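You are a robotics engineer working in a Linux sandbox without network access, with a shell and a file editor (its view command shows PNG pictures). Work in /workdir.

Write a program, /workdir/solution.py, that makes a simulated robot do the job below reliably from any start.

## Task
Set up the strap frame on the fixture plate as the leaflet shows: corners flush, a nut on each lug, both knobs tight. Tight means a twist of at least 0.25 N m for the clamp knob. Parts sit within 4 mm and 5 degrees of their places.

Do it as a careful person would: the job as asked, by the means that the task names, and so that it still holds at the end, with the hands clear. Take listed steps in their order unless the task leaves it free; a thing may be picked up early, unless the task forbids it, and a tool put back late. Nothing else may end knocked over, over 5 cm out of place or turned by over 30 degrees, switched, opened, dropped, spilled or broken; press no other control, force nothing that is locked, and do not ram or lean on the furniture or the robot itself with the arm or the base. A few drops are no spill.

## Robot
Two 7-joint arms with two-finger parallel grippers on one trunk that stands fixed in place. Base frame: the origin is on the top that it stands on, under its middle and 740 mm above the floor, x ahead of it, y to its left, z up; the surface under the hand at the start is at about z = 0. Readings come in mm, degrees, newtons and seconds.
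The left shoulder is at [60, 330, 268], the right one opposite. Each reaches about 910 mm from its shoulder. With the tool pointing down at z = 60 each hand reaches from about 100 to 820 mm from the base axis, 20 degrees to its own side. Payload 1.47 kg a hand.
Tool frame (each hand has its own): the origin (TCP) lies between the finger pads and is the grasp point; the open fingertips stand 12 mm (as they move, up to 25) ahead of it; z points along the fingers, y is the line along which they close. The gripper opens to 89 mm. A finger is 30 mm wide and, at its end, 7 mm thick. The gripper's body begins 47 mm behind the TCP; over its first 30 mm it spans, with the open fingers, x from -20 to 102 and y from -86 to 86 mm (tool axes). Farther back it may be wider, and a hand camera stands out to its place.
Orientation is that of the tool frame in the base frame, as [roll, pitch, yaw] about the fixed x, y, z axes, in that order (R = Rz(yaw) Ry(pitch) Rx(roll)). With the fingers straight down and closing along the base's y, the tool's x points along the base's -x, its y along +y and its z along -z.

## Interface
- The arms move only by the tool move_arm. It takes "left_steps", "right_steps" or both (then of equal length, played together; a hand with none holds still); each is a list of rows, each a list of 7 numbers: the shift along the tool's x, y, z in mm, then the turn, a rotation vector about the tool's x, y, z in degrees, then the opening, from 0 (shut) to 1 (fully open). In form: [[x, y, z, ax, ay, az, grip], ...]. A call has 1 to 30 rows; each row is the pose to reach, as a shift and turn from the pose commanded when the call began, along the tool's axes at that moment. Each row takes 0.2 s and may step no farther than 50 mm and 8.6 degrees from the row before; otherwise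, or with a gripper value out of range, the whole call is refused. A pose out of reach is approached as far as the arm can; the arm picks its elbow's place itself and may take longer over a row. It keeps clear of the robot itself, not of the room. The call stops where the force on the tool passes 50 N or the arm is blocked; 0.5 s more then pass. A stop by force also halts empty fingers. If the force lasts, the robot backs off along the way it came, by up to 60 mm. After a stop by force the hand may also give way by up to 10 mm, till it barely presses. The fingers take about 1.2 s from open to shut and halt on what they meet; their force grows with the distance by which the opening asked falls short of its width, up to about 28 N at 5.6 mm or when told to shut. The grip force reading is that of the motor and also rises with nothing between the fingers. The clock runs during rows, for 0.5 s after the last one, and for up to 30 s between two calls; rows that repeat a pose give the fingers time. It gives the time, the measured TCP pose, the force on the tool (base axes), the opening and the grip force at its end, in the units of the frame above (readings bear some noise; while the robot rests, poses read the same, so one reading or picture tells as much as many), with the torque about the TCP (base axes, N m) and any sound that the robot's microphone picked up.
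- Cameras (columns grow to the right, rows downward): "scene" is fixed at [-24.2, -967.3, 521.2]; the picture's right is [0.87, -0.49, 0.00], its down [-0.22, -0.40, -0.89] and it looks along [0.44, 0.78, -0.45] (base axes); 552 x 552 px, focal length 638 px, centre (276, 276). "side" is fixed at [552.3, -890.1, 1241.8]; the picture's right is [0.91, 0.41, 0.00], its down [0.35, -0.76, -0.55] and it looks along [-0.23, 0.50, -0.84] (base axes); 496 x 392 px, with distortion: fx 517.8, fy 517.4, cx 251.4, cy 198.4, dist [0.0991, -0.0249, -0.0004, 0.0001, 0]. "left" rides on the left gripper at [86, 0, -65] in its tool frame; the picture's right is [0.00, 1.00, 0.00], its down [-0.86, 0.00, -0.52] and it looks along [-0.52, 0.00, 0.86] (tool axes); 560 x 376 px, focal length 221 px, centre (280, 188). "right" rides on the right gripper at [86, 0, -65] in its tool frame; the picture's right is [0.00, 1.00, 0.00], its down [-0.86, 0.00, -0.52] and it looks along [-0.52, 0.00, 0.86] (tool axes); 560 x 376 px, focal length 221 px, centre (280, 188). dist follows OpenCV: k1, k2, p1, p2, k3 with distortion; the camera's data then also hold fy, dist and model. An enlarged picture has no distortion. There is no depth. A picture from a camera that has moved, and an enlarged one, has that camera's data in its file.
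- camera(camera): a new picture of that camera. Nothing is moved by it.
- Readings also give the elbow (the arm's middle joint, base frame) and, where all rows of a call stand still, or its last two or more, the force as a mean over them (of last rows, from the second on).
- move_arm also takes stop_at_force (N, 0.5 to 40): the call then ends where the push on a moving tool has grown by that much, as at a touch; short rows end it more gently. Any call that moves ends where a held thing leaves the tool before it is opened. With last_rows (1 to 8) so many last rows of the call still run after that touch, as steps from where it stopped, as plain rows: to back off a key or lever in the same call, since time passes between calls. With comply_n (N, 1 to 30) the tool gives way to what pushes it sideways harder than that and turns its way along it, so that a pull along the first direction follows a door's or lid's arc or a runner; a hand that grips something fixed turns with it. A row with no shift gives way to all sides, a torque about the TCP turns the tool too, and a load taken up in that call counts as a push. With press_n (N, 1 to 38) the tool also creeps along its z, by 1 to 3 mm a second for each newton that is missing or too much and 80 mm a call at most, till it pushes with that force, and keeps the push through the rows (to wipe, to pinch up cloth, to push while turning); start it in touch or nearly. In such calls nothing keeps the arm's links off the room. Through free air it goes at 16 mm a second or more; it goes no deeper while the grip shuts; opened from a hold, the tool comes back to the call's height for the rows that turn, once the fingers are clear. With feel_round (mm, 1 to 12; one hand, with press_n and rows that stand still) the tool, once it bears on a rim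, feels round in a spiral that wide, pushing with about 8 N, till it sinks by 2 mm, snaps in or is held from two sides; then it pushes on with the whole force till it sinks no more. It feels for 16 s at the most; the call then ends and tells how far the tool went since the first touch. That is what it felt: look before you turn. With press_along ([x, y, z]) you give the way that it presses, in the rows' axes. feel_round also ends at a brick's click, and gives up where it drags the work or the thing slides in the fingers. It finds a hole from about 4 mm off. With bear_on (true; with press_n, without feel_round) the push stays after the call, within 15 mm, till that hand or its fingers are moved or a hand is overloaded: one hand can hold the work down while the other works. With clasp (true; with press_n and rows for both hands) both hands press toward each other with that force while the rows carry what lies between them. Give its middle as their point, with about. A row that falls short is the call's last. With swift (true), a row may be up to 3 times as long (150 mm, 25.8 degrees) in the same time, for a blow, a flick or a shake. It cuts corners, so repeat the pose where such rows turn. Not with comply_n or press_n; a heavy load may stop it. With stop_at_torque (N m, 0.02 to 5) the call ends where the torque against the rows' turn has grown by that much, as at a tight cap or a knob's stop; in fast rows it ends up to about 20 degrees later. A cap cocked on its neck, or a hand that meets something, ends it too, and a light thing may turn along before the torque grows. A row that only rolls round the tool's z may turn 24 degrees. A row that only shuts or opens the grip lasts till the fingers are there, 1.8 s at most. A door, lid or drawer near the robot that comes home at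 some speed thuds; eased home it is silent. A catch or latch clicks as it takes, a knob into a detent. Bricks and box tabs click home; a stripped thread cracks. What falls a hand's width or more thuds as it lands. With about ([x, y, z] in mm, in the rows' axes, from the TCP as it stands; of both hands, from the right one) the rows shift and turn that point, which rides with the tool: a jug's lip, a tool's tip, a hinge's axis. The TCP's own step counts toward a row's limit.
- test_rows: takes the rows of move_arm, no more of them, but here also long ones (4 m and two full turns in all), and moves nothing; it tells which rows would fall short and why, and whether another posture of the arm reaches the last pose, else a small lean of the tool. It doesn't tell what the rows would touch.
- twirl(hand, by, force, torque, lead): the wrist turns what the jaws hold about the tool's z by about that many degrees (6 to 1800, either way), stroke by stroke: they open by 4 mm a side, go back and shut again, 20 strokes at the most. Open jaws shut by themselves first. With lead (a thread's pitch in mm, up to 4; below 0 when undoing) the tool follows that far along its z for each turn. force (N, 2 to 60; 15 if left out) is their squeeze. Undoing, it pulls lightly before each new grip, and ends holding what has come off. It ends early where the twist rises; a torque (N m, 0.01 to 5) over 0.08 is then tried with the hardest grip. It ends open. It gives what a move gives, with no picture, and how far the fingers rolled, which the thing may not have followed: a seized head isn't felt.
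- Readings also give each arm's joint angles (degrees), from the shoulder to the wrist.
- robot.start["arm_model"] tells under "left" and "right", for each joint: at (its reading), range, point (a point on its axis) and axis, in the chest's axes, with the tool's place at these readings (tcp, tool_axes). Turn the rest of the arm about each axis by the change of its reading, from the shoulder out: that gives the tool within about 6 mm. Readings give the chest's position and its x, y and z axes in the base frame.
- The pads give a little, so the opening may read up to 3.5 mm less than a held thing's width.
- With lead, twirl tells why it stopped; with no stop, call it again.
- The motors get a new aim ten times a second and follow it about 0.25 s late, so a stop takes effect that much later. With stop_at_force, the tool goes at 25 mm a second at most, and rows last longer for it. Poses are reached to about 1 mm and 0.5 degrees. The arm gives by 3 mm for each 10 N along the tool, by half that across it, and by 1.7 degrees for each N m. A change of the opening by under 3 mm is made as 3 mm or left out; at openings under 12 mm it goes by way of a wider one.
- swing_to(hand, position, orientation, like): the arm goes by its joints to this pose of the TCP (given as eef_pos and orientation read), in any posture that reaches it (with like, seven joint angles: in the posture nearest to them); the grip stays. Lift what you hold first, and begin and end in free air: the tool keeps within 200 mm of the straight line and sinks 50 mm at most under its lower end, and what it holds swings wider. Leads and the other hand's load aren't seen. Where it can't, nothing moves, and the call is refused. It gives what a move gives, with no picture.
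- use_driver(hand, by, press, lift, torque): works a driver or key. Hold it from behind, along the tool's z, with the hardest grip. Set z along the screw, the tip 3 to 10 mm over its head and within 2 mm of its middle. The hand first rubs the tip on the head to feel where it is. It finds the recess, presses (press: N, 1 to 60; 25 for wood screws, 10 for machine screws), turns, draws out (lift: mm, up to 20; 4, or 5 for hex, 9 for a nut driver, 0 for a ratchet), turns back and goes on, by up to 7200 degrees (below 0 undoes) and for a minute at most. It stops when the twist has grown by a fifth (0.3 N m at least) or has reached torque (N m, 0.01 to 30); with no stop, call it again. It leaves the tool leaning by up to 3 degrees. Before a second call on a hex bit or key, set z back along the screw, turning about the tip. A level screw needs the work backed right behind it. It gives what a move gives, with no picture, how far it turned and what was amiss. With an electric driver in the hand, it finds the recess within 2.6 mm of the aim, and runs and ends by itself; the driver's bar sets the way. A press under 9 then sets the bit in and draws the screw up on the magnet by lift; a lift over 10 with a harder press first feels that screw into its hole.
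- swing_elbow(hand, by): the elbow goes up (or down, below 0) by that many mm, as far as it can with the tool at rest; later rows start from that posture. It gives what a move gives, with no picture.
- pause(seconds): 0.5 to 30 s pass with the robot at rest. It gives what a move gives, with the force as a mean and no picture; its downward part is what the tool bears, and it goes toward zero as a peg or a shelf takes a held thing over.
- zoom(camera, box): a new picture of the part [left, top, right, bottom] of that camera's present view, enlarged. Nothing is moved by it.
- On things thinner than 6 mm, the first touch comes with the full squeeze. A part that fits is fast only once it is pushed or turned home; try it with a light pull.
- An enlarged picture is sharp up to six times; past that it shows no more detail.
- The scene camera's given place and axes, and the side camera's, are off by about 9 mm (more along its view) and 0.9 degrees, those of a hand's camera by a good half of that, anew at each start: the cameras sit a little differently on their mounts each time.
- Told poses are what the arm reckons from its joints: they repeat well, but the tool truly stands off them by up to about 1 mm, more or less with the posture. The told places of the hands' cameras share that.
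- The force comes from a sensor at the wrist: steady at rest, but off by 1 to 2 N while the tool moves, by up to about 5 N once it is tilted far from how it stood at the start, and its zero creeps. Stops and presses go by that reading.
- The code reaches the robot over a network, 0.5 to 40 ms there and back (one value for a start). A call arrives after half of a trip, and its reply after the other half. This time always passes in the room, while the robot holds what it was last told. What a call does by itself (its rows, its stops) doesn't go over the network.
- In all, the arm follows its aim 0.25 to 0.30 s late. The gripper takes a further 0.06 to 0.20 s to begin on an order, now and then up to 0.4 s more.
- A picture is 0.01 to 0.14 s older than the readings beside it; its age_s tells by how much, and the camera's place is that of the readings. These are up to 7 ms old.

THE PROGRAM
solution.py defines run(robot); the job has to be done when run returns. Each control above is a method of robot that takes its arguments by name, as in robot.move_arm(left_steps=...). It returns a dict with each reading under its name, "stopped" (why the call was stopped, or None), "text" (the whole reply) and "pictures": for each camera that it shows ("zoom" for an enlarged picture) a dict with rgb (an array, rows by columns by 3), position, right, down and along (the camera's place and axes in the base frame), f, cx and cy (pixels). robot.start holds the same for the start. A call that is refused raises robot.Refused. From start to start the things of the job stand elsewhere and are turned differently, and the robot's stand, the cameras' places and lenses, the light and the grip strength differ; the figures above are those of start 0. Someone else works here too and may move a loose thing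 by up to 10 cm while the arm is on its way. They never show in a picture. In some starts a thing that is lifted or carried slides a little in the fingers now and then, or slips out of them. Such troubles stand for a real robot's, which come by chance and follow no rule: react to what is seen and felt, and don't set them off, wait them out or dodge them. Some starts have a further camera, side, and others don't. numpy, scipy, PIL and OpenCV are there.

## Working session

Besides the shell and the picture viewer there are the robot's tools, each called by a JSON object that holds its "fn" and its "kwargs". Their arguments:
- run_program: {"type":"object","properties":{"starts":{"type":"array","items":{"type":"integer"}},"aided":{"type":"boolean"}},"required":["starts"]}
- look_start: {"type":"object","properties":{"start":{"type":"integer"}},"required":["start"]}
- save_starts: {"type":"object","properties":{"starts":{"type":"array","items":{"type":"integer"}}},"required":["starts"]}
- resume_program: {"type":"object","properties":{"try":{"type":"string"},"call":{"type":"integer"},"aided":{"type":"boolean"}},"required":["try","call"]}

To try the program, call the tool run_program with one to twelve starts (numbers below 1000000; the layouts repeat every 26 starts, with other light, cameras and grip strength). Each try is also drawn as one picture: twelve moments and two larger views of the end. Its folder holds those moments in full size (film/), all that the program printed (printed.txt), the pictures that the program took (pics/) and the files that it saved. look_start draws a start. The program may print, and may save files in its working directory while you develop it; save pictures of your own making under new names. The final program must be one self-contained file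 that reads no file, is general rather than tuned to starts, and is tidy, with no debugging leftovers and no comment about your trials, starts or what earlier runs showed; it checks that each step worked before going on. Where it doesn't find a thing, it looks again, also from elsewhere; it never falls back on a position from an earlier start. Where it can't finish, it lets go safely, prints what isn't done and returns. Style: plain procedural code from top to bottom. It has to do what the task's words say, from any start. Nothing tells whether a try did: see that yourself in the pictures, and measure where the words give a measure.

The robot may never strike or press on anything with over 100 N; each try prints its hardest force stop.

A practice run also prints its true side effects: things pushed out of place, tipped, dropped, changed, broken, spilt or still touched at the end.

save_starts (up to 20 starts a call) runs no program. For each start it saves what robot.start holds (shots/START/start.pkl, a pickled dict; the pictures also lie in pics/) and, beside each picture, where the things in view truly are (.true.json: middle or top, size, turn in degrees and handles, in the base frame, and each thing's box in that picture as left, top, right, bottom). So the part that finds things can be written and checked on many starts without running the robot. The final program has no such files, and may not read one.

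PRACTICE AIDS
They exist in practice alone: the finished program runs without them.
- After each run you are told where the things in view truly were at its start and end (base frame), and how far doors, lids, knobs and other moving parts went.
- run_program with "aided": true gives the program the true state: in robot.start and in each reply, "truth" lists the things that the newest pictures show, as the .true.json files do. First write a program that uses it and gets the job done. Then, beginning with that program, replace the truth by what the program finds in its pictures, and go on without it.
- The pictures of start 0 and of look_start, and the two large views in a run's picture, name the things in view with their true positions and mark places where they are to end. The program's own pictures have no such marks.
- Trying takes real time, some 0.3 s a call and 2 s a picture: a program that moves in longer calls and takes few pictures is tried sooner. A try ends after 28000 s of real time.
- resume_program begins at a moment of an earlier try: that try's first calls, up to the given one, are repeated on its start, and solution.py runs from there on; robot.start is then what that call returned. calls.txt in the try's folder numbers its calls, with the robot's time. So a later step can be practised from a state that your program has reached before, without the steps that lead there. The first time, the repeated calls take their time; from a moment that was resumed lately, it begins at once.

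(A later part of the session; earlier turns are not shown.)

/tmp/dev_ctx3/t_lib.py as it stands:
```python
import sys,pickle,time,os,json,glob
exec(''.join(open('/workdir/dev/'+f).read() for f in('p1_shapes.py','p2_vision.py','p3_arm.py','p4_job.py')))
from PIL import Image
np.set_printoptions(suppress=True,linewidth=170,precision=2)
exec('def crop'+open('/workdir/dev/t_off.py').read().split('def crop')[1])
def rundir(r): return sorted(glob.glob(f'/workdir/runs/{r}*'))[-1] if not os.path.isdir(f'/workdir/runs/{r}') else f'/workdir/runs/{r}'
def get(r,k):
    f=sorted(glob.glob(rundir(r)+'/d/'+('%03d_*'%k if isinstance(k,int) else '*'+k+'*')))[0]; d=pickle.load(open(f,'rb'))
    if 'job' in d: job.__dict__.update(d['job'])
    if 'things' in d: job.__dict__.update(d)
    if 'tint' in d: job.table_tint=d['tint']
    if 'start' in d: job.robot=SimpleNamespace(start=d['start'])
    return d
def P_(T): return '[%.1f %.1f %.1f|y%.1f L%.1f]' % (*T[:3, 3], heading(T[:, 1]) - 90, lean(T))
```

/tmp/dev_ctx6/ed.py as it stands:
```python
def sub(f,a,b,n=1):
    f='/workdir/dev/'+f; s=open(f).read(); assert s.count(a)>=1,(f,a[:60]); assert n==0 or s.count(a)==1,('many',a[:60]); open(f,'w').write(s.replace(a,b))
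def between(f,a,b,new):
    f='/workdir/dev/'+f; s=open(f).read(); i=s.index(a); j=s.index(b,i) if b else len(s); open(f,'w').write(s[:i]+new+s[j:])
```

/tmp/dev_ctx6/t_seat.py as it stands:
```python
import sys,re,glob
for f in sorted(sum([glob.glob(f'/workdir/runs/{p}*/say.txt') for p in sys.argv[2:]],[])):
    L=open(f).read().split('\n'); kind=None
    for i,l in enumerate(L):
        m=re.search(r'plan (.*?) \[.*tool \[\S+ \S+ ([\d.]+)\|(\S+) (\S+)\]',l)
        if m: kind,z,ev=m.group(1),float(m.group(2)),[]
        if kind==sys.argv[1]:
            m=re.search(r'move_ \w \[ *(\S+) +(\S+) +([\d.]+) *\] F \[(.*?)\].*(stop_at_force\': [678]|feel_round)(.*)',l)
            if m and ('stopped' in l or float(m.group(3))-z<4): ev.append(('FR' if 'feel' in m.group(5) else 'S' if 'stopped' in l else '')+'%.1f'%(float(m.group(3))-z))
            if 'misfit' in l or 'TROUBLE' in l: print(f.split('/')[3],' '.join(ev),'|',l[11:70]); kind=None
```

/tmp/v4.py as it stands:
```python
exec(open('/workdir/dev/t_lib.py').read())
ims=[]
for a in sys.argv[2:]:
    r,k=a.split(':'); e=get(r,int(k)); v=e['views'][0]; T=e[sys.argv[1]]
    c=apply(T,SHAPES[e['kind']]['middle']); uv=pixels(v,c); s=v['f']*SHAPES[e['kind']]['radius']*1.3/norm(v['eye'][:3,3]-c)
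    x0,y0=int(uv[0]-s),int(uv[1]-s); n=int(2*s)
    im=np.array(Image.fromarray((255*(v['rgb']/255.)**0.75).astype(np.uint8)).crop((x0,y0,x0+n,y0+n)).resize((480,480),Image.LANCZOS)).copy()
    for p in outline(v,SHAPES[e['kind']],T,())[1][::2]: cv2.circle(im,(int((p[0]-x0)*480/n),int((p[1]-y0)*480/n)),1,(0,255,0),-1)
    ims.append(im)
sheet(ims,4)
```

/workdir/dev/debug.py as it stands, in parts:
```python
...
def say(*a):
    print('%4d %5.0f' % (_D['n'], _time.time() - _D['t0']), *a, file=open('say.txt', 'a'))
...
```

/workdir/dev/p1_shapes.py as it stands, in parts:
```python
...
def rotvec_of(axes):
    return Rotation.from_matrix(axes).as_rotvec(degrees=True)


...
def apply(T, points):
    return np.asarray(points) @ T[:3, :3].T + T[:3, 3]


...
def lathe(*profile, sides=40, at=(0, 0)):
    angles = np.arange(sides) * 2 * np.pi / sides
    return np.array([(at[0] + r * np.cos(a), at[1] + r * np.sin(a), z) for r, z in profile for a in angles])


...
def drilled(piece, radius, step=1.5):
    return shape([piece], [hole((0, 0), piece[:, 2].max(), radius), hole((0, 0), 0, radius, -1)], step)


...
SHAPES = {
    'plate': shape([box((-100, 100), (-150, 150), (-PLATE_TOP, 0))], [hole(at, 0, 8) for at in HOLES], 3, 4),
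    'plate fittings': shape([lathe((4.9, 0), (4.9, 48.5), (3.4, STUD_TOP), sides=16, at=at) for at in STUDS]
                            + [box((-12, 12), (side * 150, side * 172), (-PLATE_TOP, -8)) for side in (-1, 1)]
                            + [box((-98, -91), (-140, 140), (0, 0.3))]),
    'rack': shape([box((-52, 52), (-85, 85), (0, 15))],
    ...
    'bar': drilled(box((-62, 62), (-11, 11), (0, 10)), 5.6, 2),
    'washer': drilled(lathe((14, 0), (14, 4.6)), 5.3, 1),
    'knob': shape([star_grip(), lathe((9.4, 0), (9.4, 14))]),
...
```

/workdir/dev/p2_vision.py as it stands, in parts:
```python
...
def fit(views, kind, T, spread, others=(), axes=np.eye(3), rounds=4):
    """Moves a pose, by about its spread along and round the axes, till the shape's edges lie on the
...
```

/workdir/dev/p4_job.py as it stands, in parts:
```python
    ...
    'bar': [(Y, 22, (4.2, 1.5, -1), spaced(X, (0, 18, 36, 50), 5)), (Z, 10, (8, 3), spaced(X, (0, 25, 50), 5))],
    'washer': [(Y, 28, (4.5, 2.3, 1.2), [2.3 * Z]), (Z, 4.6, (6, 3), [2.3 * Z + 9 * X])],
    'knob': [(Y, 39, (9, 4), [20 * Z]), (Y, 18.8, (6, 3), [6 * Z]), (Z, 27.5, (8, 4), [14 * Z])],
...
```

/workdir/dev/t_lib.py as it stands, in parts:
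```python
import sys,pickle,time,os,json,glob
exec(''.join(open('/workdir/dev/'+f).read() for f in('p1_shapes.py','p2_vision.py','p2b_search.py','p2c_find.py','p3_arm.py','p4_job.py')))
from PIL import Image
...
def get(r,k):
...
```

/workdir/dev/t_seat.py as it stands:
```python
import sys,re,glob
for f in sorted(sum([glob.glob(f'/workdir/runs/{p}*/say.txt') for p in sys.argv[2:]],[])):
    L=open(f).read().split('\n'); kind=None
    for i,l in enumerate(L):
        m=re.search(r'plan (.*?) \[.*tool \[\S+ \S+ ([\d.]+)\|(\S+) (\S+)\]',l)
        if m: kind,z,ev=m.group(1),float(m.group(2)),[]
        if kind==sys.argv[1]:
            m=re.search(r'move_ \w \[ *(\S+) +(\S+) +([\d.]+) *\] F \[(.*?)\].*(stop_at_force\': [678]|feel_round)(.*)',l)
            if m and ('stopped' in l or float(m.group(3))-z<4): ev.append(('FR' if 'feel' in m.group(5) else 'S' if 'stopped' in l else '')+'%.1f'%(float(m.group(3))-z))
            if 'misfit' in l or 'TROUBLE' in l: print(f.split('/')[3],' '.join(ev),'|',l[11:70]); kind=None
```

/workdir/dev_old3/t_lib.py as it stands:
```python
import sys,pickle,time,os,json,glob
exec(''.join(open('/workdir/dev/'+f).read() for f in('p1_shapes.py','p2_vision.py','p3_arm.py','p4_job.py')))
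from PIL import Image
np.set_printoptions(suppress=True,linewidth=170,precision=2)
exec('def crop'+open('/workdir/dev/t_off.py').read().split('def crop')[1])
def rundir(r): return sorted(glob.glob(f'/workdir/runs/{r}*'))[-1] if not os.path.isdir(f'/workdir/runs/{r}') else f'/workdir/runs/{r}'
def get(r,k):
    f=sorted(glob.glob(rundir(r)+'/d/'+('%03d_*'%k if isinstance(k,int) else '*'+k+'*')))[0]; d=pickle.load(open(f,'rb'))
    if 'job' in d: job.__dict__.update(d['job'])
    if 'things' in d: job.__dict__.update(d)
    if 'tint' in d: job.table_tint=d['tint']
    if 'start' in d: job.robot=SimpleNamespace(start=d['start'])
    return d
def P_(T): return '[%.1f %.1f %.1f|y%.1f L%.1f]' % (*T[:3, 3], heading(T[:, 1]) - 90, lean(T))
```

View /workdir/m1.png

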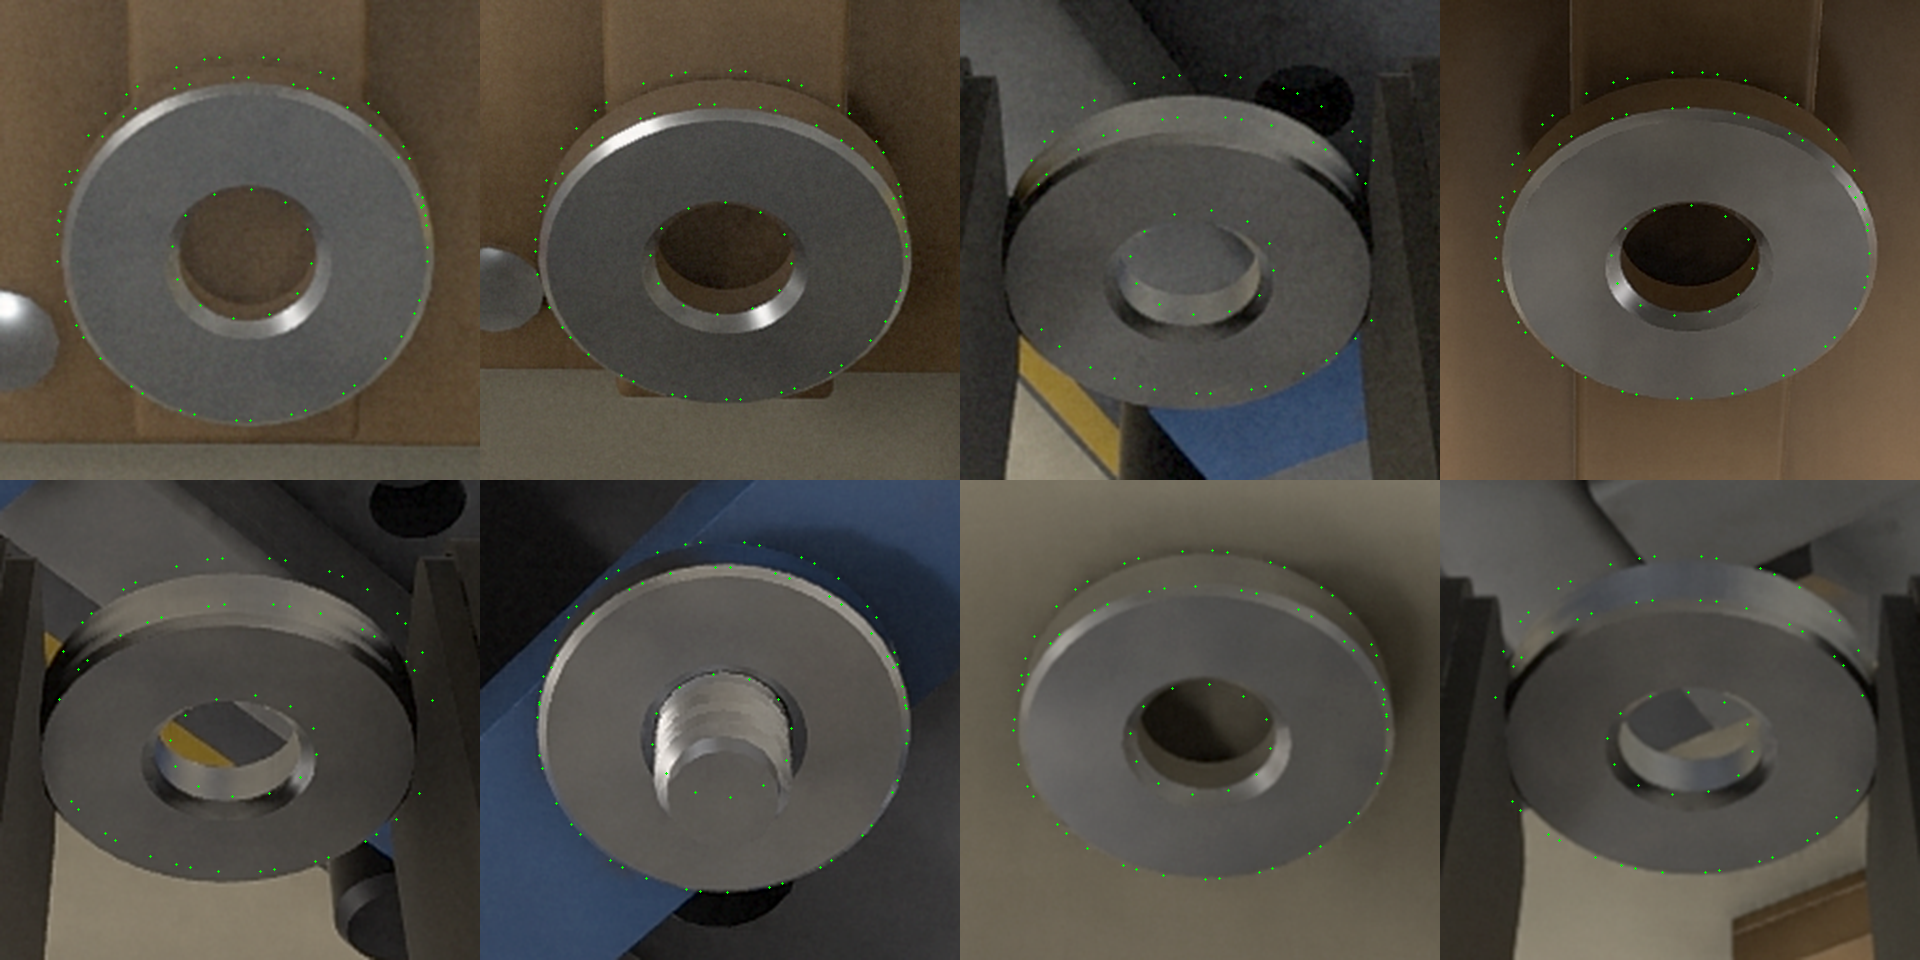

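```bash
cd /workdir; cat > /tmp/h1.py <<'E'
import re,sys
for r in sys.argv[1:]:
    print('==',r); first=False; out=[]
    for l in open(f'/workdir/runs/{r}/say.txt'):
        m=re.search(r'plan (.*?) \[.*?(left|right) cost.*pick \[.*?\|y(\S+) L(\S+)\]',l)
        if m: first=True; hand=m.group(2)[0]; L=m.group(4)
        m=re.search(r'check_hold (.*) share (\S+) d \[(.*?)\]',l)
        if m and first:
            first=False; out.append('%s %-6s L%-3.0f %s %s'%(hand,m.group(1)[:6],float(L),m.group(2),' '.join('%4.1f'%float(v) for v in m.group(3).split())))
    out.sort(key=lambda s:s[0])
    for i in range(0,len(out),5): print(' | '.join(out[i:i+5]))
E
python /tmp/h1.py 020_start12 020_start3 022_start28 017_start6 022_start33; grep calibrate runs/020_start12/say.txt runs/020_start3/say.txt runs/022_start28/say.txt runs/017_start6/say.txt runs/022_start33/say.txt
```

```text
== 020_start12
l stop p L24  0.75 -0.6 -0.1 -0.1 | l locati L0   0.88  0.7 -0.4 -0.7 | l locati L0   0.95  0.7  0.2 -0.6 | l long t L12  0.77 -0.7 -0.3 -0.6 | l short  L0   0.87  0.6 -0.5  2.4
l short  L0   0.85  0.7 -0.4 -0.6 | l nut    L0   0.87  0.6 -0.5 -0.9 | l nut    L0   0.77  0.3 -0.2 -0.6 | l bar    L0   0.94  0.0 -0.2 -0.5 | l bar    L0   0.94  0.2 -0.4  1.6
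l washer L35  0.29 -1.3 -0.6 -0.1 | l washer L16  0.55  1.4  0.0 -0.1 | l washer L0   0.70 -1.0 -0.2  0.2 | l knob   L0   0.43  1.1 -0.5 -0.7 | l knob   L0   0.69  0.3 -0.1 -0.6
r stop p L0   0.80  1.3 -1.3  0.5 | r stop p L0   0.83 -0.3 -0.4  0.5 | r stop p L15  0.57  1.5  0.4 -0.1 | r stop p L0   0.82  0.4 -0.8  0.6 | r long t L12  0.83  0.6 -0.1  0.3
r lug    L0   0.82 -1.1 -0.0  0.6 | r lug    L0   0.89 -0.9 -0.1  0.4 | r washer L0   0.62 -2.2 -1.1  0.4 | r washer L0   0.68 -1.9 -0.7  0.8 | r washer L0   0.64 -0.6 -1.0  0.5
r knob   L6   0.39  3.2  0.3  0.8
== 020_start3
l stop p L6   0.81  0.5  0.3  0.3 | l stop p L0   0.83  0.1  0.1  0.3 | l stop p L39  0.91  0.8 -0.3  0.3 | l stop p L0   0.84  0.1  0.3  0.6 | l locati L2   0.58 -0.2  0.4  1.0
l locati L2   0.69 -0.0  0.5  0.2 | l long t L36  0.71 -0.9  0.3  0.2 | l long t L0   0.37  0.0 -0.7 -0.2 | l short  L0   0.75  0.5  0.3 -0.1 | l lug    L0   0.81 -0.7  0.6  0.3
l nut    L0   0.74  0.2  0.4 -0.4 | l bar    L0   0.95 -0.2  0.2  0.4 | r stop p L0   0.83  0.2 -0.8  0.6 | r stop p L0   0.63 -2.0 -0.7  0.2 | r locati L0   0.79  1.1 -1.2 -0.1
r locati L34  0.50  2.1 -0.2  0.2 | r locati L0   0.89 -0.0 -0.2  0.1 | r locati L0   0.91 -0.2 -0.4 -0.4 | r short  L0   0.89 -1.4 -0.3 -0.3 | r long t L0   0.86 -0.2 -1.2  0.3
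r lug    L0   0.80  1.6 -1.7  1.5 | r long t L0   0.74 -0.0 -1.6 -0.2 | r lug    L0   0.81  0.1 -1.4  0.4 | r nut    L0   0.81  1.2 -0.0 -0.3 | r bar    L0   0.94 -1.5  0.3  0.2
r washer L0   0.63 -1.8 -1.0  0.5 | r washer L0   0.66 -2.1 -0.8  0.2 | r knob   L0   0.40  0.9 -0.6 -0.1 | r knob   L0   0.40  1.1 -0.4  0.1
== 022_start28
l stop p L0   0.82  0.2  0.4  0.4 | l locati L18  0.95  0.2  0.7 -0.9 | l long t L0   0.73  0.9  0.1  3.0 | l short  L0   0.79  0.2  0.1 -0.6 | l short  L0   0.82  0.4  0.2 -1.0
l bar    L0   0.94  0.4  0.2 -0.2 | l washer L4   0.63 -0.6  0.2 -0.3 | l knob   L13  0.51  0.5  0.6  0.2 | l knob   L0   0.31 -0.4  0.4 -0.2 | r stop p L12  0.83 -1.5 -0.7 -0.3
r stop p L18  0.85 -0.5 -0.1 -0.5 | r stop p L42  0.72 -1.5 -1.4  0.4 | r locati L0   0.89 -0.0 -0.2 -0.6 | r long t L0   0.83 -0.6 -1.0  0.9 | r lug    L0   0.71 -1.4 -1.0  0.5
r lug    L0   0.91 -0.6 -1.1  0.9 | r nut    L0   0.92 -0.4 -0.7 -0.7 | r nut    L0   0.89  0.1 -0.8 -0.2 | r bar    L0   0.72  0.8  0.1  1.3 | r washer L0   0.59 -2.1 -0.5  0.8
r washer L0   0.62 -2.4 -0.5  1.0 | r knob   L0   0.58 -0.5 -0.5  0.3
== 017_start6
l stop p L48  0.71 -1.7 -0.1  0.1 | l locati L0   0.88  1.0 -0.0 -0.5 | l locati L0   0.92  0.8 -0.2 -0.6 | l short  L0   0.84  0.2  0.2 -0.1 | l short  L0   0.86  0.3  0.1 -0.1
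l nut    L0   0.50  0.2  0.0 -0.3 | l bar    L0   0.94  0.3  0.3 -0.0 | l bar    L0   0.95  0.2 -0.2  0.4 | l knob   L12  0.40 -0.7  0.1  0.1 | l knob   L0   0.72  0.2  0.0 -0.0
r stop p L30  0.54  1.4  1.4  0.2 | r stop p L0   0.91 -1.0  1.7  0.3 | r stop p L0   0.88 -0.3  1.1  0.1 | r long t L36  0.57  1.1 -0.1 -0.4 | r long t L0   0.82 -0.1  0.2 -0.1
r long t L18  0.83 -0.2  0.1  0.0 | r lug    L0   0.83 -0.4  0.3  0.4 | r lug    L0   0.87 -0.6  0.4  0.4 | r nut    L0   0.77 -0.0  1.7 -0.4 | r short  L0   0.92 -1.3  0.2 -0.1
r short  L0   0.80  0.7  1.5 -0.5 | r short  L0   0.85  1.6  1.7 -0.4 | r washer L0   0.61 -3.1  0.9  0.2 | r washer L0   0.62 -2.5  1.2  0.1 | r knob   L0   0.46 -1.3  1.0  0.0
== 022_start33
l locati L24  0.89  1.0 -0.1 -0.4 | l locati L34  0.51  0.5  0.2 -0.1 | l locati L0   0.94  0.4 -0.0 -0.6 | l long t L42  0.92 -0.3  0.4  0.3 | l short  L0   0.89 -0.1 -0.1 -0.9
l short  L0   0.87  0.4 -0.5 -0.7 | l bar    L0   0.96  0.1 -0.3 -0.4 | l bar    L0   0.96  0.2  0.0 -0.4 | l knob   L42  0.49 -0.1  0.1  0.6 | l knob   L36  0.38  2.1  0.0  0.3
l knob   L0   0.45  0.2 -0.9 -0.1 | r stop p L0   0.82  0.2  0.2  0.1 | r stop p L24  0.79  0.7 -0.1 -0.2 | r stop p L0   0.82 -0.0  0.5  0.3 | r stop p L42  0.74 -1.4  1.3 -0.6
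r locati L15  0.63 -0.6  0.9  0.6 | r long t L0   0.78 -0.0  1.1 -0.2 | r lug    L0   0.81 -0.6  0.9  0.2 | r lug    L0   0.87 -0.7  1.0  0.4 | r nut    L0   0.85  1.3  0.1 -0.8
r nut    L0   0.81  0.7  0.2 -0.3 | r washer L0   0.64  0.2  0.0  0.7 | r washer L0   0.63  0.6  0.3 -0.1 | r knob   L0   0.41  1.9  0.6  0.6
runs/020_start12/say.txt:  52    51 calibrate 8 [330.8 80.0 18.0|y-0.0 L0.0] [0.1 0.1 8.1] 1
runs/020_start12/say.txt: 103    96 calibrate 8 [330.9 81.6 18.1|y-0.0 L0.0] [ 1.6  2.3 -0.7] 2
runs/020_start3/say.txt:  50    45 calibrate 8 [331.4 -120.2 18.0|y0.0 L0.0] [3.2 2.  9.1] 1
runs/020_start3/say.txt: 101    93 calibrate 8 [329.8 -119.5 17.9|y0.1 L0.0] [-3.4 -2.2 14.8] 2
runs/022_start28/say.txt:  50    36 calibrate 8 [330.8 -119.8 18.1|y0.1 L0.0] [3.4 6.1 1.4] 1
runs/022_start28/say.txt: 101    73 calibrate 8 [329.5 -120.3 18.6|y-0.1 L0.0] [2.9 3.1 0.4] 2
runs/017_start6/say.txt:  54    57 calibrate 8 [332.3 -20.8 17.9|y0.0 L0.0] [-4.1 -0.8 12.7] 1
runs/017_start6/say.txt: 105   108 calibrate 8 [330.2 -21.5 18.3|y0.0 L0.0] [4.3 0.2 5.5] 2
runs/022_start33/say.txt:  54    42 calibrate 8 [330.6 -19.9 18.1|y-0.0 L0.0] [-0.7  2.6 -2.3] 1
runs/022_start33/say.txt: 105    78 calibrate 8 [331.4 -19.5 18.0|y-0.0 L0.0] [ 4.2 -4.6  3.9] 2
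```

```bash
cd /workdir; cat > /tmp/w1.py <<'E'
exec(open('/workdir/dev/t_lib.py').read())
import re
def cases(kind,runs,who):
    out=[]
    for r in runs:
        L=open(f'/workdir/runs/{r}/say.txt').read().split('\n'); last=None
        for l in L:
            if 'plan ' in l: seen=set(); ok=re.search(r'L0.0\] \d+s .*pick \[.*?L0.0\]',l)
            m=re.search(r'^ *(\d+) .*fit (\d+) (\S+) '+kind+' share',l)
            if m and ok and m.group(3)==who and (m.group(1) not in seen) and (who!='check_hold' or not seen):
                seen.add(m.group(1)); out.append((r,int(m.group(2)),get(r,int(m.group(2)))))
    return out
RUNS='020_start12 020_start3 022_start28 017_start6 022_start33 019_start8 020_start10 017_start5'.split()
if __name__=='__main__':
  H=cases('washer',RUNS,'check_hold'); S=cases('washer',RUNS,'sight')[1::2]
  def model(R,t,c,rh): SHAPES['washer']=drilled(lathe((R-c,0),(R,c),(R,t-c),(R-c,t)),rh,1)
  def score(p):
    model(*p); a=[];b=[]
    for r,k,e in H:
        T,s=fit(e['views'],'washer',e['T'],(1.5,1,1.5,0.3,0.3,0.3),(),e['axes'],3); a.append(s)
    for r,k,e in S:
        T,s=fit(e['views'],'washer',e['T'],(1,1,1,0,0,0),(),rounds=3); b.append((s,(T-e['T0'])[2,3]))
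    print(p,'hold %.3f sight %.3f dz %.2f'%(np.mean(a),*np.mean(b,0)),flush=True)
  for p in [(14,4.6,.01,5.3),(14,4,.7,6.2),(14,4.5,.7,6.2),(14,5,.7,6.2),(14,5,.5,6.2),(14,5,.9,6.2),(14,5,.7,6.0),(14,5,.7,6.4),(14,4.5,.5,6.2),(14,4,.5,6.2)]: score(p)
E
OMP_NUM_THREADS=1 python /tmp/w1.py; grep -h -i -m3 washer runs/022_start33/printed.txt | head; ls shots | head -3; grep -h -A8 '"washer' shots/0/pics/*scene*.true.json | head -30
```

```text
(14, 4.6, 0.01, 5.3) hold 0.627 sight 0.701 dz 0.17
(14, 4, 0.7, 6.2) hold 0.648 sight 0.698 dz 1.57
(14, 4.5, 0.7, 6.2) hold 0.686 sight 0.738 dz 1.17
(14, 5, 0.7, 6.2) hold 0.792 sight 0.831 dz 0.71
(14, 5, 0.5, 6.2) hold 0.797 sight 0.816 dz 0.09
(14, 5, 0.9, 6.2) hold 0.731 sight 0.746 dz 1.19
(14, 5, 0.7, 6.0) hold 0.779 sight 0.784 dz 0.71
(14, 5, 0.7, 6.4) hold 0.762 sight 0.786 dz 0.61
(14, 4.5, 0.5, 6.2) hold 0.710 sight 0.762 dz 0.92
(14, 4, 0.5, 6.2) hold 0.644 sight 0.676 dz 1.03
Trying again: the washer has slipped out of the fingers.
0
1
10
```

```bash
cd /workdir; cat > /tmp/w2.py <<'E'
__name__='x'; exec(open('/tmp/w1.py').read())
H=cases('washer',RUNS,'check_hold'); S=cases('washer',RUNS,'sight')[1::2]
def model(R,t,c,rh): SHAPES['washer']=drilled(lathe((R-c,0),(R,c),(R,t-c),(R-c,t)),rh,1)
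def score(p,v=False):
    model(*p); a=[];b=[]
    for r,k,e in H:
        T,s=fit(e['views'],'washer',e['T0'],(2.5,1.5,2.5,0.3,0.3,0.3),(),e['axes'],4); a.append(s)
        T2,s2=fit(e['views'],'washer',T,(4,0.5,4,0.3,8,0.3),(),e['axes'],5)
        T1,s1=fit(e['views'],'washer',e['T0'],(2.5,1.5,0.3,0.3,0.3,0.3),(),e['axes'],4)
        m=SHAPES['washer']['middle']; D=lambda T:(e['axes'].T@(apply(T,m)-apply(e['T0'],m))).round(1)
        if v: print(r,k,'%.2f'%s1,D(T1),'%.2f'%s,D(T),'%.2f'%s2,D(T2),(e['axes'].T@rotvec_of(T2[:3,:3]@e['T0'][:3,:3].T))[1].round(1))
    for r,k,e in S:
        T,s=fit(e['views'],'washer',e['T'],(1,1,1,0,0,0),(),rounds=3); b.append((s,(T-e['T0'])[2,3]))
    print(p,'hold %.3f sight %.3f dz %.2f'%(np.mean(a),*np.mean(b,0)),flush=True)
for p in [(14,5,.6,6.2),(14,5.2,.6,6.2),(14,5,.6,6.1),(14,5,.6,6.3)]: score(p)
score((14,5,.6,6.15),1)
E
OMP_NUM_THREADS=1 python /tmp/w2.py
```

```text
(14, 5, 0.6, 6.2) hold 0.799 sight 0.832 dz 0.40
(14, 5.2, 0.6, 6.2) hold 0.800 sight 0.831 dz 0.07
(14, 5, 0.6, 6.1) hold 0.796 sight 0.819 dz 0.40
(14, 5, 0.6, 6.3) hold 0.794 sight 0.826 dz 0.32
020_start12 242 0.77 [-1.4 -1.  -0.3] 0.78 [-0.9 -1.1 -0.8] 0.78 [-1.1 -1.1 -0.6] -0.3
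020_start12 261 0.81 [-0.8 -0.7 -0.1] 0.81 [-0.6 -0.7 -0.4] 0.81 [-0.5 -0.7 -0.5] 0.2
020_start12 302 0.80 [-0.1 -0.2 -0.4] 0.81 [ 0.4 -0.2 -1. ] 0.80 [ 0.5 -0.2 -1.1] 0.2
020_start12 319 0.78 [-0.1 -0.9 -0.1] 0.78 [ 0.  -0.9 -0.3] 0.78 [ 0.2 -0.9 -0.4] 0.3
020_start3 346 0.80 [-0.8 -1.2 -0.2] 0.80 [-0.6 -1.2 -0.5] 0.80 [-0.7 -1.2 -0.4] -0.2
020_start3 357 0.81 [-1.2 -0.9 -0.4] 0.81 [-0.8 -0.9 -0.7] 0.81 [-0.9 -0.9 -0.6] -0.1
022_start28 230 0.78 [-1.1 -0.5 -0.1] 0.78 [-0.9 -0.5 -0.3] 0.79 [-0.8 -0.5 -0.4] 0.3
022_start28 253 0.82 [-1.2 -0.4 -0.1] 0.82 [-1.1 -0.4 -0.2] 0.82 [-0.9 -0.4 -0.4] 0.4
017_start6 285 0.81 [-2.9  1.  -0.1] 0.81 [-2.7  1.  -0.3] 0.81 [-2.7  1.  -0.4] 0.2
017_start6 296 0.82 [-2.4  1.2 -0.2] 0.82 [-2.1  1.2 -0.4] 0.82 [-2.   1.3 -0.5] 0.2
022_start33 244 0.82 [ 1.4  0.1 -0.2] 0.82 [ 1.7  0.1 -0.6] 0.82 [ 1.9  0.1 -0.7] 0.2
022_start33 261 0.80 [ 0.8  0.3 -0.3] 0.81 [ 1.4  0.3 -0.9] 0.81 [ 1.5  0.3 -1. ] 0.0
019_start8 308 0.76 [ 0.2  0.8 -0.3] 0.76 [ 0.6  0.8 -0.7] 0.76 [ 0.7  0.8 -0.7] -0.0
019_start8 319 0.72 [ 0.1  0.9 -0.2] 0.73 [ 0.4  0.9 -0.5] 0.73 [ 0.4  0.9 -0.5] -0.0
020_start10 317 0.82 [-0.4 -1.  -0.2] 0.83 [-0.1 -1.1 -0.6] 0.83 [-0.1 -1.1 -0.6] -0.0
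020_start10 340 0.78 [-0.4 -1.4 -0. ] 0.78 [-0.3 -1.4 -0. ] 0.79 [-0.5 -1.4  0.1] -0.2
017_start5 255 0.82 [-0.7 -0.2 -0.4] 0.82 [-0.1 -0.2 -1. ] 0.82 [-0.3 -0.2 -0.8] -0.2
017_start5 266 0.79 [-0.5  0.  -0.3] 0.79 [ 0.   0.  -0.8] 0.79 [-0.2  0.  -0.6] -0.3
(14, 5, 0.6, 6.15) hold 0.798 sight 0.829 dz 0.41
```

```bash
cd /workdir; PYTHONPATH=$PYTHONPATH:/workdir/dev python - <<'E'
from ed import *
sub('p1_shapes.py',"drilled(lathe((14, 0), (14, 4.6)), 5.3, 1)","drilled(lathe((13.4, 0), (14, 0.6), (14, 4.4), (13.4, 5)), 6.2, 1)")
sub('p4_job.py',"'washer': [(Y, 28, (4.5, 2.3, 1.2), [2.3 * Z]), (Z, 4.6, (6, 3), [2.3 * Z + 9 * X])],","'washer': [(Y, 28, (4.5, 2.3, 1.2), [2.5 * Z]), (Z, 5, (6, 3), [2.5 * Z + 9 * X])],")
E
for k in bar nut lug "locating pin" "stop pin"; do echo "== $k"; python dev/t_seat.py "$k" 020 022 019_start8 | awk '{$1=substr($1,2,2) substr($1,10)};1' | cut -c1-100 | paste - - | column -t -s$'\t' | cut -c1-200; done; grep -h "check_hold knob" runs/020_start12/say.txt runs/020_start3/say.txt runs/022_start28/say.txt | cut -c1-100 | head -30
```

```text
== bar
== nut
== lug
== locating pin
== stop pin
1523  1769    fit 331 check_hold knob share 0.39 d [3.2 0.3 0.8] [ 0. -0.  0.]
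1523  1769    fit 332 check_hold knob share 0.48 d [-1.6 -0.2  3. ] [ 0.  -3.6 -0. ]
1554  1794    fit 338 check_hold knob share 0.43 d [ 1.1 -0.5 -0.7] [-0.1 -0.2 -0. ]
1554  1794    fit 339 check_hold knob share 0.44 d [-0.3 -0.1  0.1] [-0.  -1.3 -0. ]
1556  1796    fit 340 check_hold knob share 0.43 d [-1.1 -0.4  0.5] [0.1 0.1 0. ]
1556  1796    fit 341 check_hold knob share 0.43 d [-0.  -0.   0.1] [-0.  -1.3  0. ]
1584  1948    fit 351 check_hold knob share 0.69 d [ 0.3 -0.1 -0.6] [-0.  -0.2 -0. ]
1584  1948    fit 352 check_hold knob share 0.70 d [-0.  0. -0.] [-0.  -0.4  0. ]
1586  1949    fit 353 check_hold knob share 0.69 d [-0.1  0.4  0.3] [ 0.  -0.1 -0. ]
1586  1949    fit 354 check_hold knob share 0.70 d [-0.2  0.   0.1] [ 0.  -0.5 -0. ]
1914  2166    fit 369 check_hold knob share 0.40 d [ 0.9 -0.6 -0.1] [-0.  -0.1  0. ]
1914  2166    fit 370 check_hold knob share 0.42 d [ 0.1 -0.1 -0.4] [-0.  -2.4  0. ]
1916  2168    fit 371 check_hold knob share 0.43 d [ 0.1 -0.7  0.7] [-0.1 -0.1  0. ]
1916  2168    fit 372 check_hold knob share 0.49 d [-1.   0.   0.8] [ 0.  -2.2 -0. ]
1945  2325    fit 382 check_hold knob share 0.40 d [ 1.1 -0.4  0.1] [-0.  -0.1  0. ]
1945  2325    fit 383 check_hold knob share 0.43 d [-0.7  0.1  0.5] [-0.  -2.3  0. ]
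1947  2327    fit 384 check_hold knob share 0.40 d [-0.4 -0.1  0.1] [-0.1 -0.1  0. ]
1947  2327    fit 385 check_hold knob share 0.44 d [-0.6  0.1  0.5] [-0.  -2.4  0. ]
1202  1621    fit 271 check_hold knob share 0.58 d [-0.5 -0.5  0.3] [-0.1  0.1  0.2]
1202  1621    fit 272 check_hold knob share 0.59 d [-0.4 -0.2  0.4] [-0.1 -1.   0.1]
1204  1622    fit 273 check_hold knob share 0.59 d [-0.  -0.2  0.2] [-0.1  0.   0.2]
1204  1622    fit 274 check_hold knob share 0.60 d [-0.7 -0.   0.6] [-0.  -1.4  0. ]
1269  1767    fit 285 check_hold knob share 0.51 d [0.5 0.6 0.2] [-0.2 -0.   0.2]
1269  1767    fit 286 check_hold knob share 0.61 d [-1.7 -0.1  0. ] [-0. -5.  0.]
1318  1800    fit 293 check_hold knob share 0.31 d [-0.4  0.4 -0.2] [-0.  0.  0.]
1318  1800    fit 294 check_hold knob share 0.36 d [ 2.6 -0.1 -3. ] [-0.   2.3  0. ]
1320  1802    fit 295 check_hold knob share 0.33 d [ 0.1  0.3 -1. ] [-0.  -0.1  0. ]
1320  1802    fit 296 check_hold knob share 0.40 d [ 4.1 -0.1 -3.2] [-0.  -3.9 -0. ]bash: column: command not found
bash: column: command not found
bash: column: command not found
bash: column: command not found
bash: column: command not found
```

```bash
cd /workdir; for k in bar nut lug "locating pin"; do echo "== $k"; python dev/t_seat.py "$k" 020 022 019_start8 | sed -E 's/^0//; s/_start/_/; s/ +/ /g; s/misfit [a-z ]+//' | cut -c1-75 | paste - - - ; done; python /tmp/v4.py T 020_start12:338 020_start12:351 020_start3:369 022_start28:271 022_start28:293 020_start3:367 020_start12:347 020_start12:349
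```

```text
== bar
19_8 S0.5 | 0.95 [-0. -0.4 -0.4] 0.1	19_8 S0.0 | 0.90 [ 0.3 -0.5 -0.4] 0.0	20_1 1.6 | 0.93 [-0.5 0.6 -0.3] 0.0
20_1 -0.2 | 0.87 [-0.1 -0.2 -0.5] 0.0	20_10 S0.2 | 0.90 [ 0.5 -0.1 -0.4] 0.1	20_10 S26.2 FR-0.1 | 0.90 [-1.3 0.5 -0.3] 1.1
20_12 S0.2 | 0.84 [ 0.1 -0.8 -0.8] 0.3	20_12 0.7 | 0.85 [ 0.2 -0.4 -0.4] 0.2	20_3 S3.0 | 0.87 [ 0.4 0.6 -0.6] 0.2
20_3 -0.3 | 0.84 [ 0.3 -0.2 -0.6] 0.2	22_28 1.8 | 0.95 [ 0.3 0.6 -0.7] 0.3	22_28 3.0 | 0.85 [-0.1 -0.3 -0.4] 0.2
22_33 -0.3 | 0.92 [-0.1 0.3 -0.2] 0.1	22_33 0.5 | 0.90 [ 0.3 -0.4 -0.6] 0.1	
== nut
19_8 S9.0 FR0.4 | 0.62 [0.1 0.5 0.9] 0.3	19_8 S8.8 FR-0.9 | 0.69 [0.3 0.4 0.8] 0.3	20_1 S11.8 3.8 | 0.64 [-0. 0.3 1.9] 0.1
20_1 S8.8 | 0.63 [0.1 0.1 0.6] 0.2	20_1 0.9 0.9 1.1 1.1 0.1 | 0.62 [-0.7 -0.8 0.8] 0.3	20_1 1.4 0.6 | 0.78 [-0.2 0.7 0.7] 0.6
20_10 | TROUBLE the nut has slipped out of the fingers	20_10 S8.9 FR-2.2 | 0.57 [ 0.3 -0.2 -0.4] 3.3	20_10 0.9 0.9 0.9 0.9 -0.2 | 0.77 [ 0.5 -0.1 0.2] 0.2
20_10 | TROUBLE the fingers met something on their way down to the 	20_10 | TROUBLE the fingers met something on their way down to the 	20_10 2.0 | 0.76 [-0.2 0.1 0.9] 0.2
20_12 S9.0 FR-0.6 | 0.64 [0.1 0.6 0.8] 1.2	20_12 2.2 | 0.70 [-0.1 -0.2 1.2] 0.0	20_12 0.6 0.6 0.7 -0.3 | 0.79 [-0.2 -0.6 0.4] 0.2
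20_3 1.2 | 0.60 [0.2 0.2 0.4] 0.3	20_3 S9.0 | 0.76 [ 0.1 -0.6 1.1] 0.3	22_28 0.1 | 0.50 [-0.3 0.5 -0.4] 0.3
22_28 S0.1 | 0.84 [0.7 0.4 0.2] 0.0	22_33 -0.3 | 0.58 [-0.1 0.1 0.7] 0.5	22_33 S-0.5 | 0.75 [-0.4 0.2 1. ] 0.5
22_33 0.7 0.7 0.8 0.7 -0.1 | 0.89 [ 0.7 -0.3 0.2] 0.5		
== lug
19_8 | TROUBLE the lug has slipped out of the fingers	19_8 1.3 | 0.93 [-0.1 0.9 0.1] 0.1	19_8 -0.1 | 0.93 [ 0.2 0.2 -1.1] 0.2
20_1 | 0.86 [-0.2 -0.2 -0.4] 0.1	20_1 0.9 | 0.84 [-0.3 -0.2 -0.6] 0.2	20_1 2.7 2.7 2.7 2.7 | 0.89 [-1. -0.2 -0.9] 0.1
20_10 1.4 | 0.92 [-0.2 0.3 -0.7] 0.0	20_10 1.5 | 0.91 [ 0.3 -0. -0.5] 0.1	20_12 1.2 | 0.93 [ 0.6 0.7 -0.3] 0.2
20_12 1.9 | 0.92 [-0.1 0.7 -0.5] 0.1	20_3 | TROUBLE the lug has slipped out of the fingers	20_3 1.9 | 0.92 [ 0.1 0.7 -0.4] 0.0
20_3 S3.5 | 0.88 [ 0.2 -0.5 -0.6] 0.2	22_28 3.5 | 0.95 [ 0.8 0.4 -0.8] 0.2	22_28 S5.3 | 0.91 [ 0.1 -0.4 -0.5] 0.4
22_33 S1.2 | 0.93 [ 0.1 -0.1 -0.4] 0.1	22_33 S1.4 | 0.94 [-0.1 0.6 -0. ] 0.0	
== locating pin
19_8 -0.1 | 0.77 [0.1 0.2 0.8] 0.0	19_8 | TROUBLE the locating pin has slipped out of the fingers	19_8 S-0.6 | 0.86 [ 0.3 -0. 0.4] 0.0
20_1 S-0.4 | 0.81 [0.2 0. 0.5] 0.0	20_1 2.6 | 0.86 [0. 0.2 0.9] 0.0	20_10 | TROUBLE the locating pin has slipped out of the fingers
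20_10 S12.1 FR-1.6 | 0.77 [0.2 0.6 1.2] 0.0	20_10 | TROUBLE the locating pin has slipped out of the fingers	20_10 S-0.1 | 0.84 [ 0.2 -0.2 0.8] 0.0
20_12 S-0.3 | 0.89 [0. 0.1 0.7] 0.0	20_12 | TROUBLE the locating pin has slipped out of the fingers	20_12 0.4 | 0.83 [ 0.2 -0.2 0.6] 0.0
20_2 | TROUBLE the locating pin has slipped out of the fingers	20_2 0.5 | 0.82 [-0.1 0.3 0.6] 0.0	20_3 | TROUBLE the locating pin has slipped out of the fingers
20_3 -0.4 | 0.83 [-0.2 -0. 0.7] 0.0	20_3 | TROUBLE the locating pin has slipped out of the fingers	20_3 | TROUBLE the locating pin has slipped out of the fingers
20_3 S18.3 FR16.6 S16.6 FR15.0 S14.8 | TROUBLE the locating pin does not go	20_3 S-0.6 | 0.89 [ 0.2 -0. 0.8] 0.0	22_27 | TROUBLE the locating pin has slipped out of the fingers
22_27 -0.3 | 0.78 [0.4 0.1 0.7] 0.0	22_27 | TROUBLE the locating pin is not where it was	22_27 | TROUBLE the locating pin is not where it was
22_27 | TROUBLE the locating pin is not where it was	22_27 | TROUBLE the locating pin is not where it was	22_27 | TROUBLE the locating pin is not where it was
22_27 | TROUBLE the locating pin is not where it was	22_27 | TROUBLE the locating pin is not where it was	22_27 | TROUBLE the locating pin is not where it was
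22_27 | TROUBLE the fingers met something on their way down to the 	22_27 | TROUBLE the fingers met something on their way down to the 	22_27 | TROUBLE the locating pin is not where it was
22_27 | TROUBLE the fingers met something on their way down to the 	22_27 | TROUBLE the locating pin is not where it was	22_27 | TROUBLE the locating pin is not where it was
22_27 | TROUBLE the locating pin is not where it was	22_27 | TROUBLE the locating pin is not where it was	22_27 | TROUBLE the fingers met something on their way down to the 
22_27 | TROUBLE the locating pin is not where it was	22_27 | TROUBLE the locating pin is not where it was	22_27 | TROUBLE the locating pin is not where it was
22_28 S0.0 | 0.88 [0.3 0.1 0.3] 0.0	22_28 | TROUBLE the locating pin has slipped out of the fingers	22_28 S0.4 | 0.90 [0.1 0.2 0.6] 0.0
22_30 | TROUBLE the locating pin has slipped out of the fingers	22_30 -0.2 | 0.90 [0.2 0.2 0.6] 0.0	22_30 | TROUBLE the fingers met something on their way down to the 
22_30 | TROUBLE the fingers met something on their way down to the 	22_30 | TROUBLE the fingers met something on their way down to the 	22_30 | TROUBLE the fingers met something on their way down to the 
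22_30 | TROUBLE the fingers met something on their way down to the 	22_30 | TROUBLE the fingers met something on their way down to the 	22_30 | TROUBLE the fingers met something on their way down to the 
22_30 | TROUBLE the fingers met something on their way down to the 	22_30 | TROUBLE the fingers met something on their way down to the 	22_30 | TROUBLE the fingers met something on their way down to the 
22_30 | TROUBLE the fingers met something on their way down to the 	22_30 | TROUBLE the fingers met something on their way down to the 	22_30 | TROUBLE the fingers met something on their way down to the 
22_30 | TROUBLE the fingers met something on their way down to the 	22_30 | TROUBLE the fingers met something on their way down to the 	22_30 | TROUBLE the fingers met something on their way down to the 
22_30 | TROUBLE the fingers met something on their way down to the 	22_30 | TROUBLE the fingers met something on their way down to the 	22_30 | TROUBLE the fingers met something on their way down to the 
22_30 | TROUBLE the fingers met something on their way down to the 	22_33 | TROUBLE the locating pin has slipped out of the fingers	22_33 -0.2 | 0.94 [0.2 0.1 0.3] 0.0
22_33 S-0.4 | 0.88 [ 0.3 -0.5 1. ] 0.0	22_35 S-0.4 | 0.83 [0.5 0.1 1. ] 0.0	22_35 | TROUBLE the locating pin has slipped out of the fingers
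22_35 | TROUBLE the fingers met something on their way down to the 	22_35 | TROUBLE the locating pin is not where it was	22_35 | TROUBLE the fingers met something on their way down to the 
22_35 | TROUBLE the fingers met something on their way down to the 	22_35 | TROUBLE the fingers met something on their way down to the 	22_35 | TROUBLE the fingers met something on their way down to the 
22_35 | TROUBLE the fingers met something on their way down to the 	22_35 | TROUBLE the fingers met something on their way down to the 	22_35 | TROUBLE the fingers met something on their way down to the 
22_35 | TROUBLE the fingers met something on their way down to the 	22_35 | TROUBLE the fingers met something on their way down to the 	22_35 | TROUBLE the fingers met something on their way down to the 
22_35 | TROUBLE the fingers met something on their way down to the 	22_35 | TROUBLE the fingers met something on their way down to the 	22_35 | TROUBLE the fingers met something on their way down to the 
22_35 | TROUBLE the fingers met something on their way down to the 	22_35 | TROUBLE the fingers met something on their way down to the 	22_35 | TROUBLE the fingers met something on their way down to the 
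22_35 | TROUBLE the fingers met something on their way down to the 		
```

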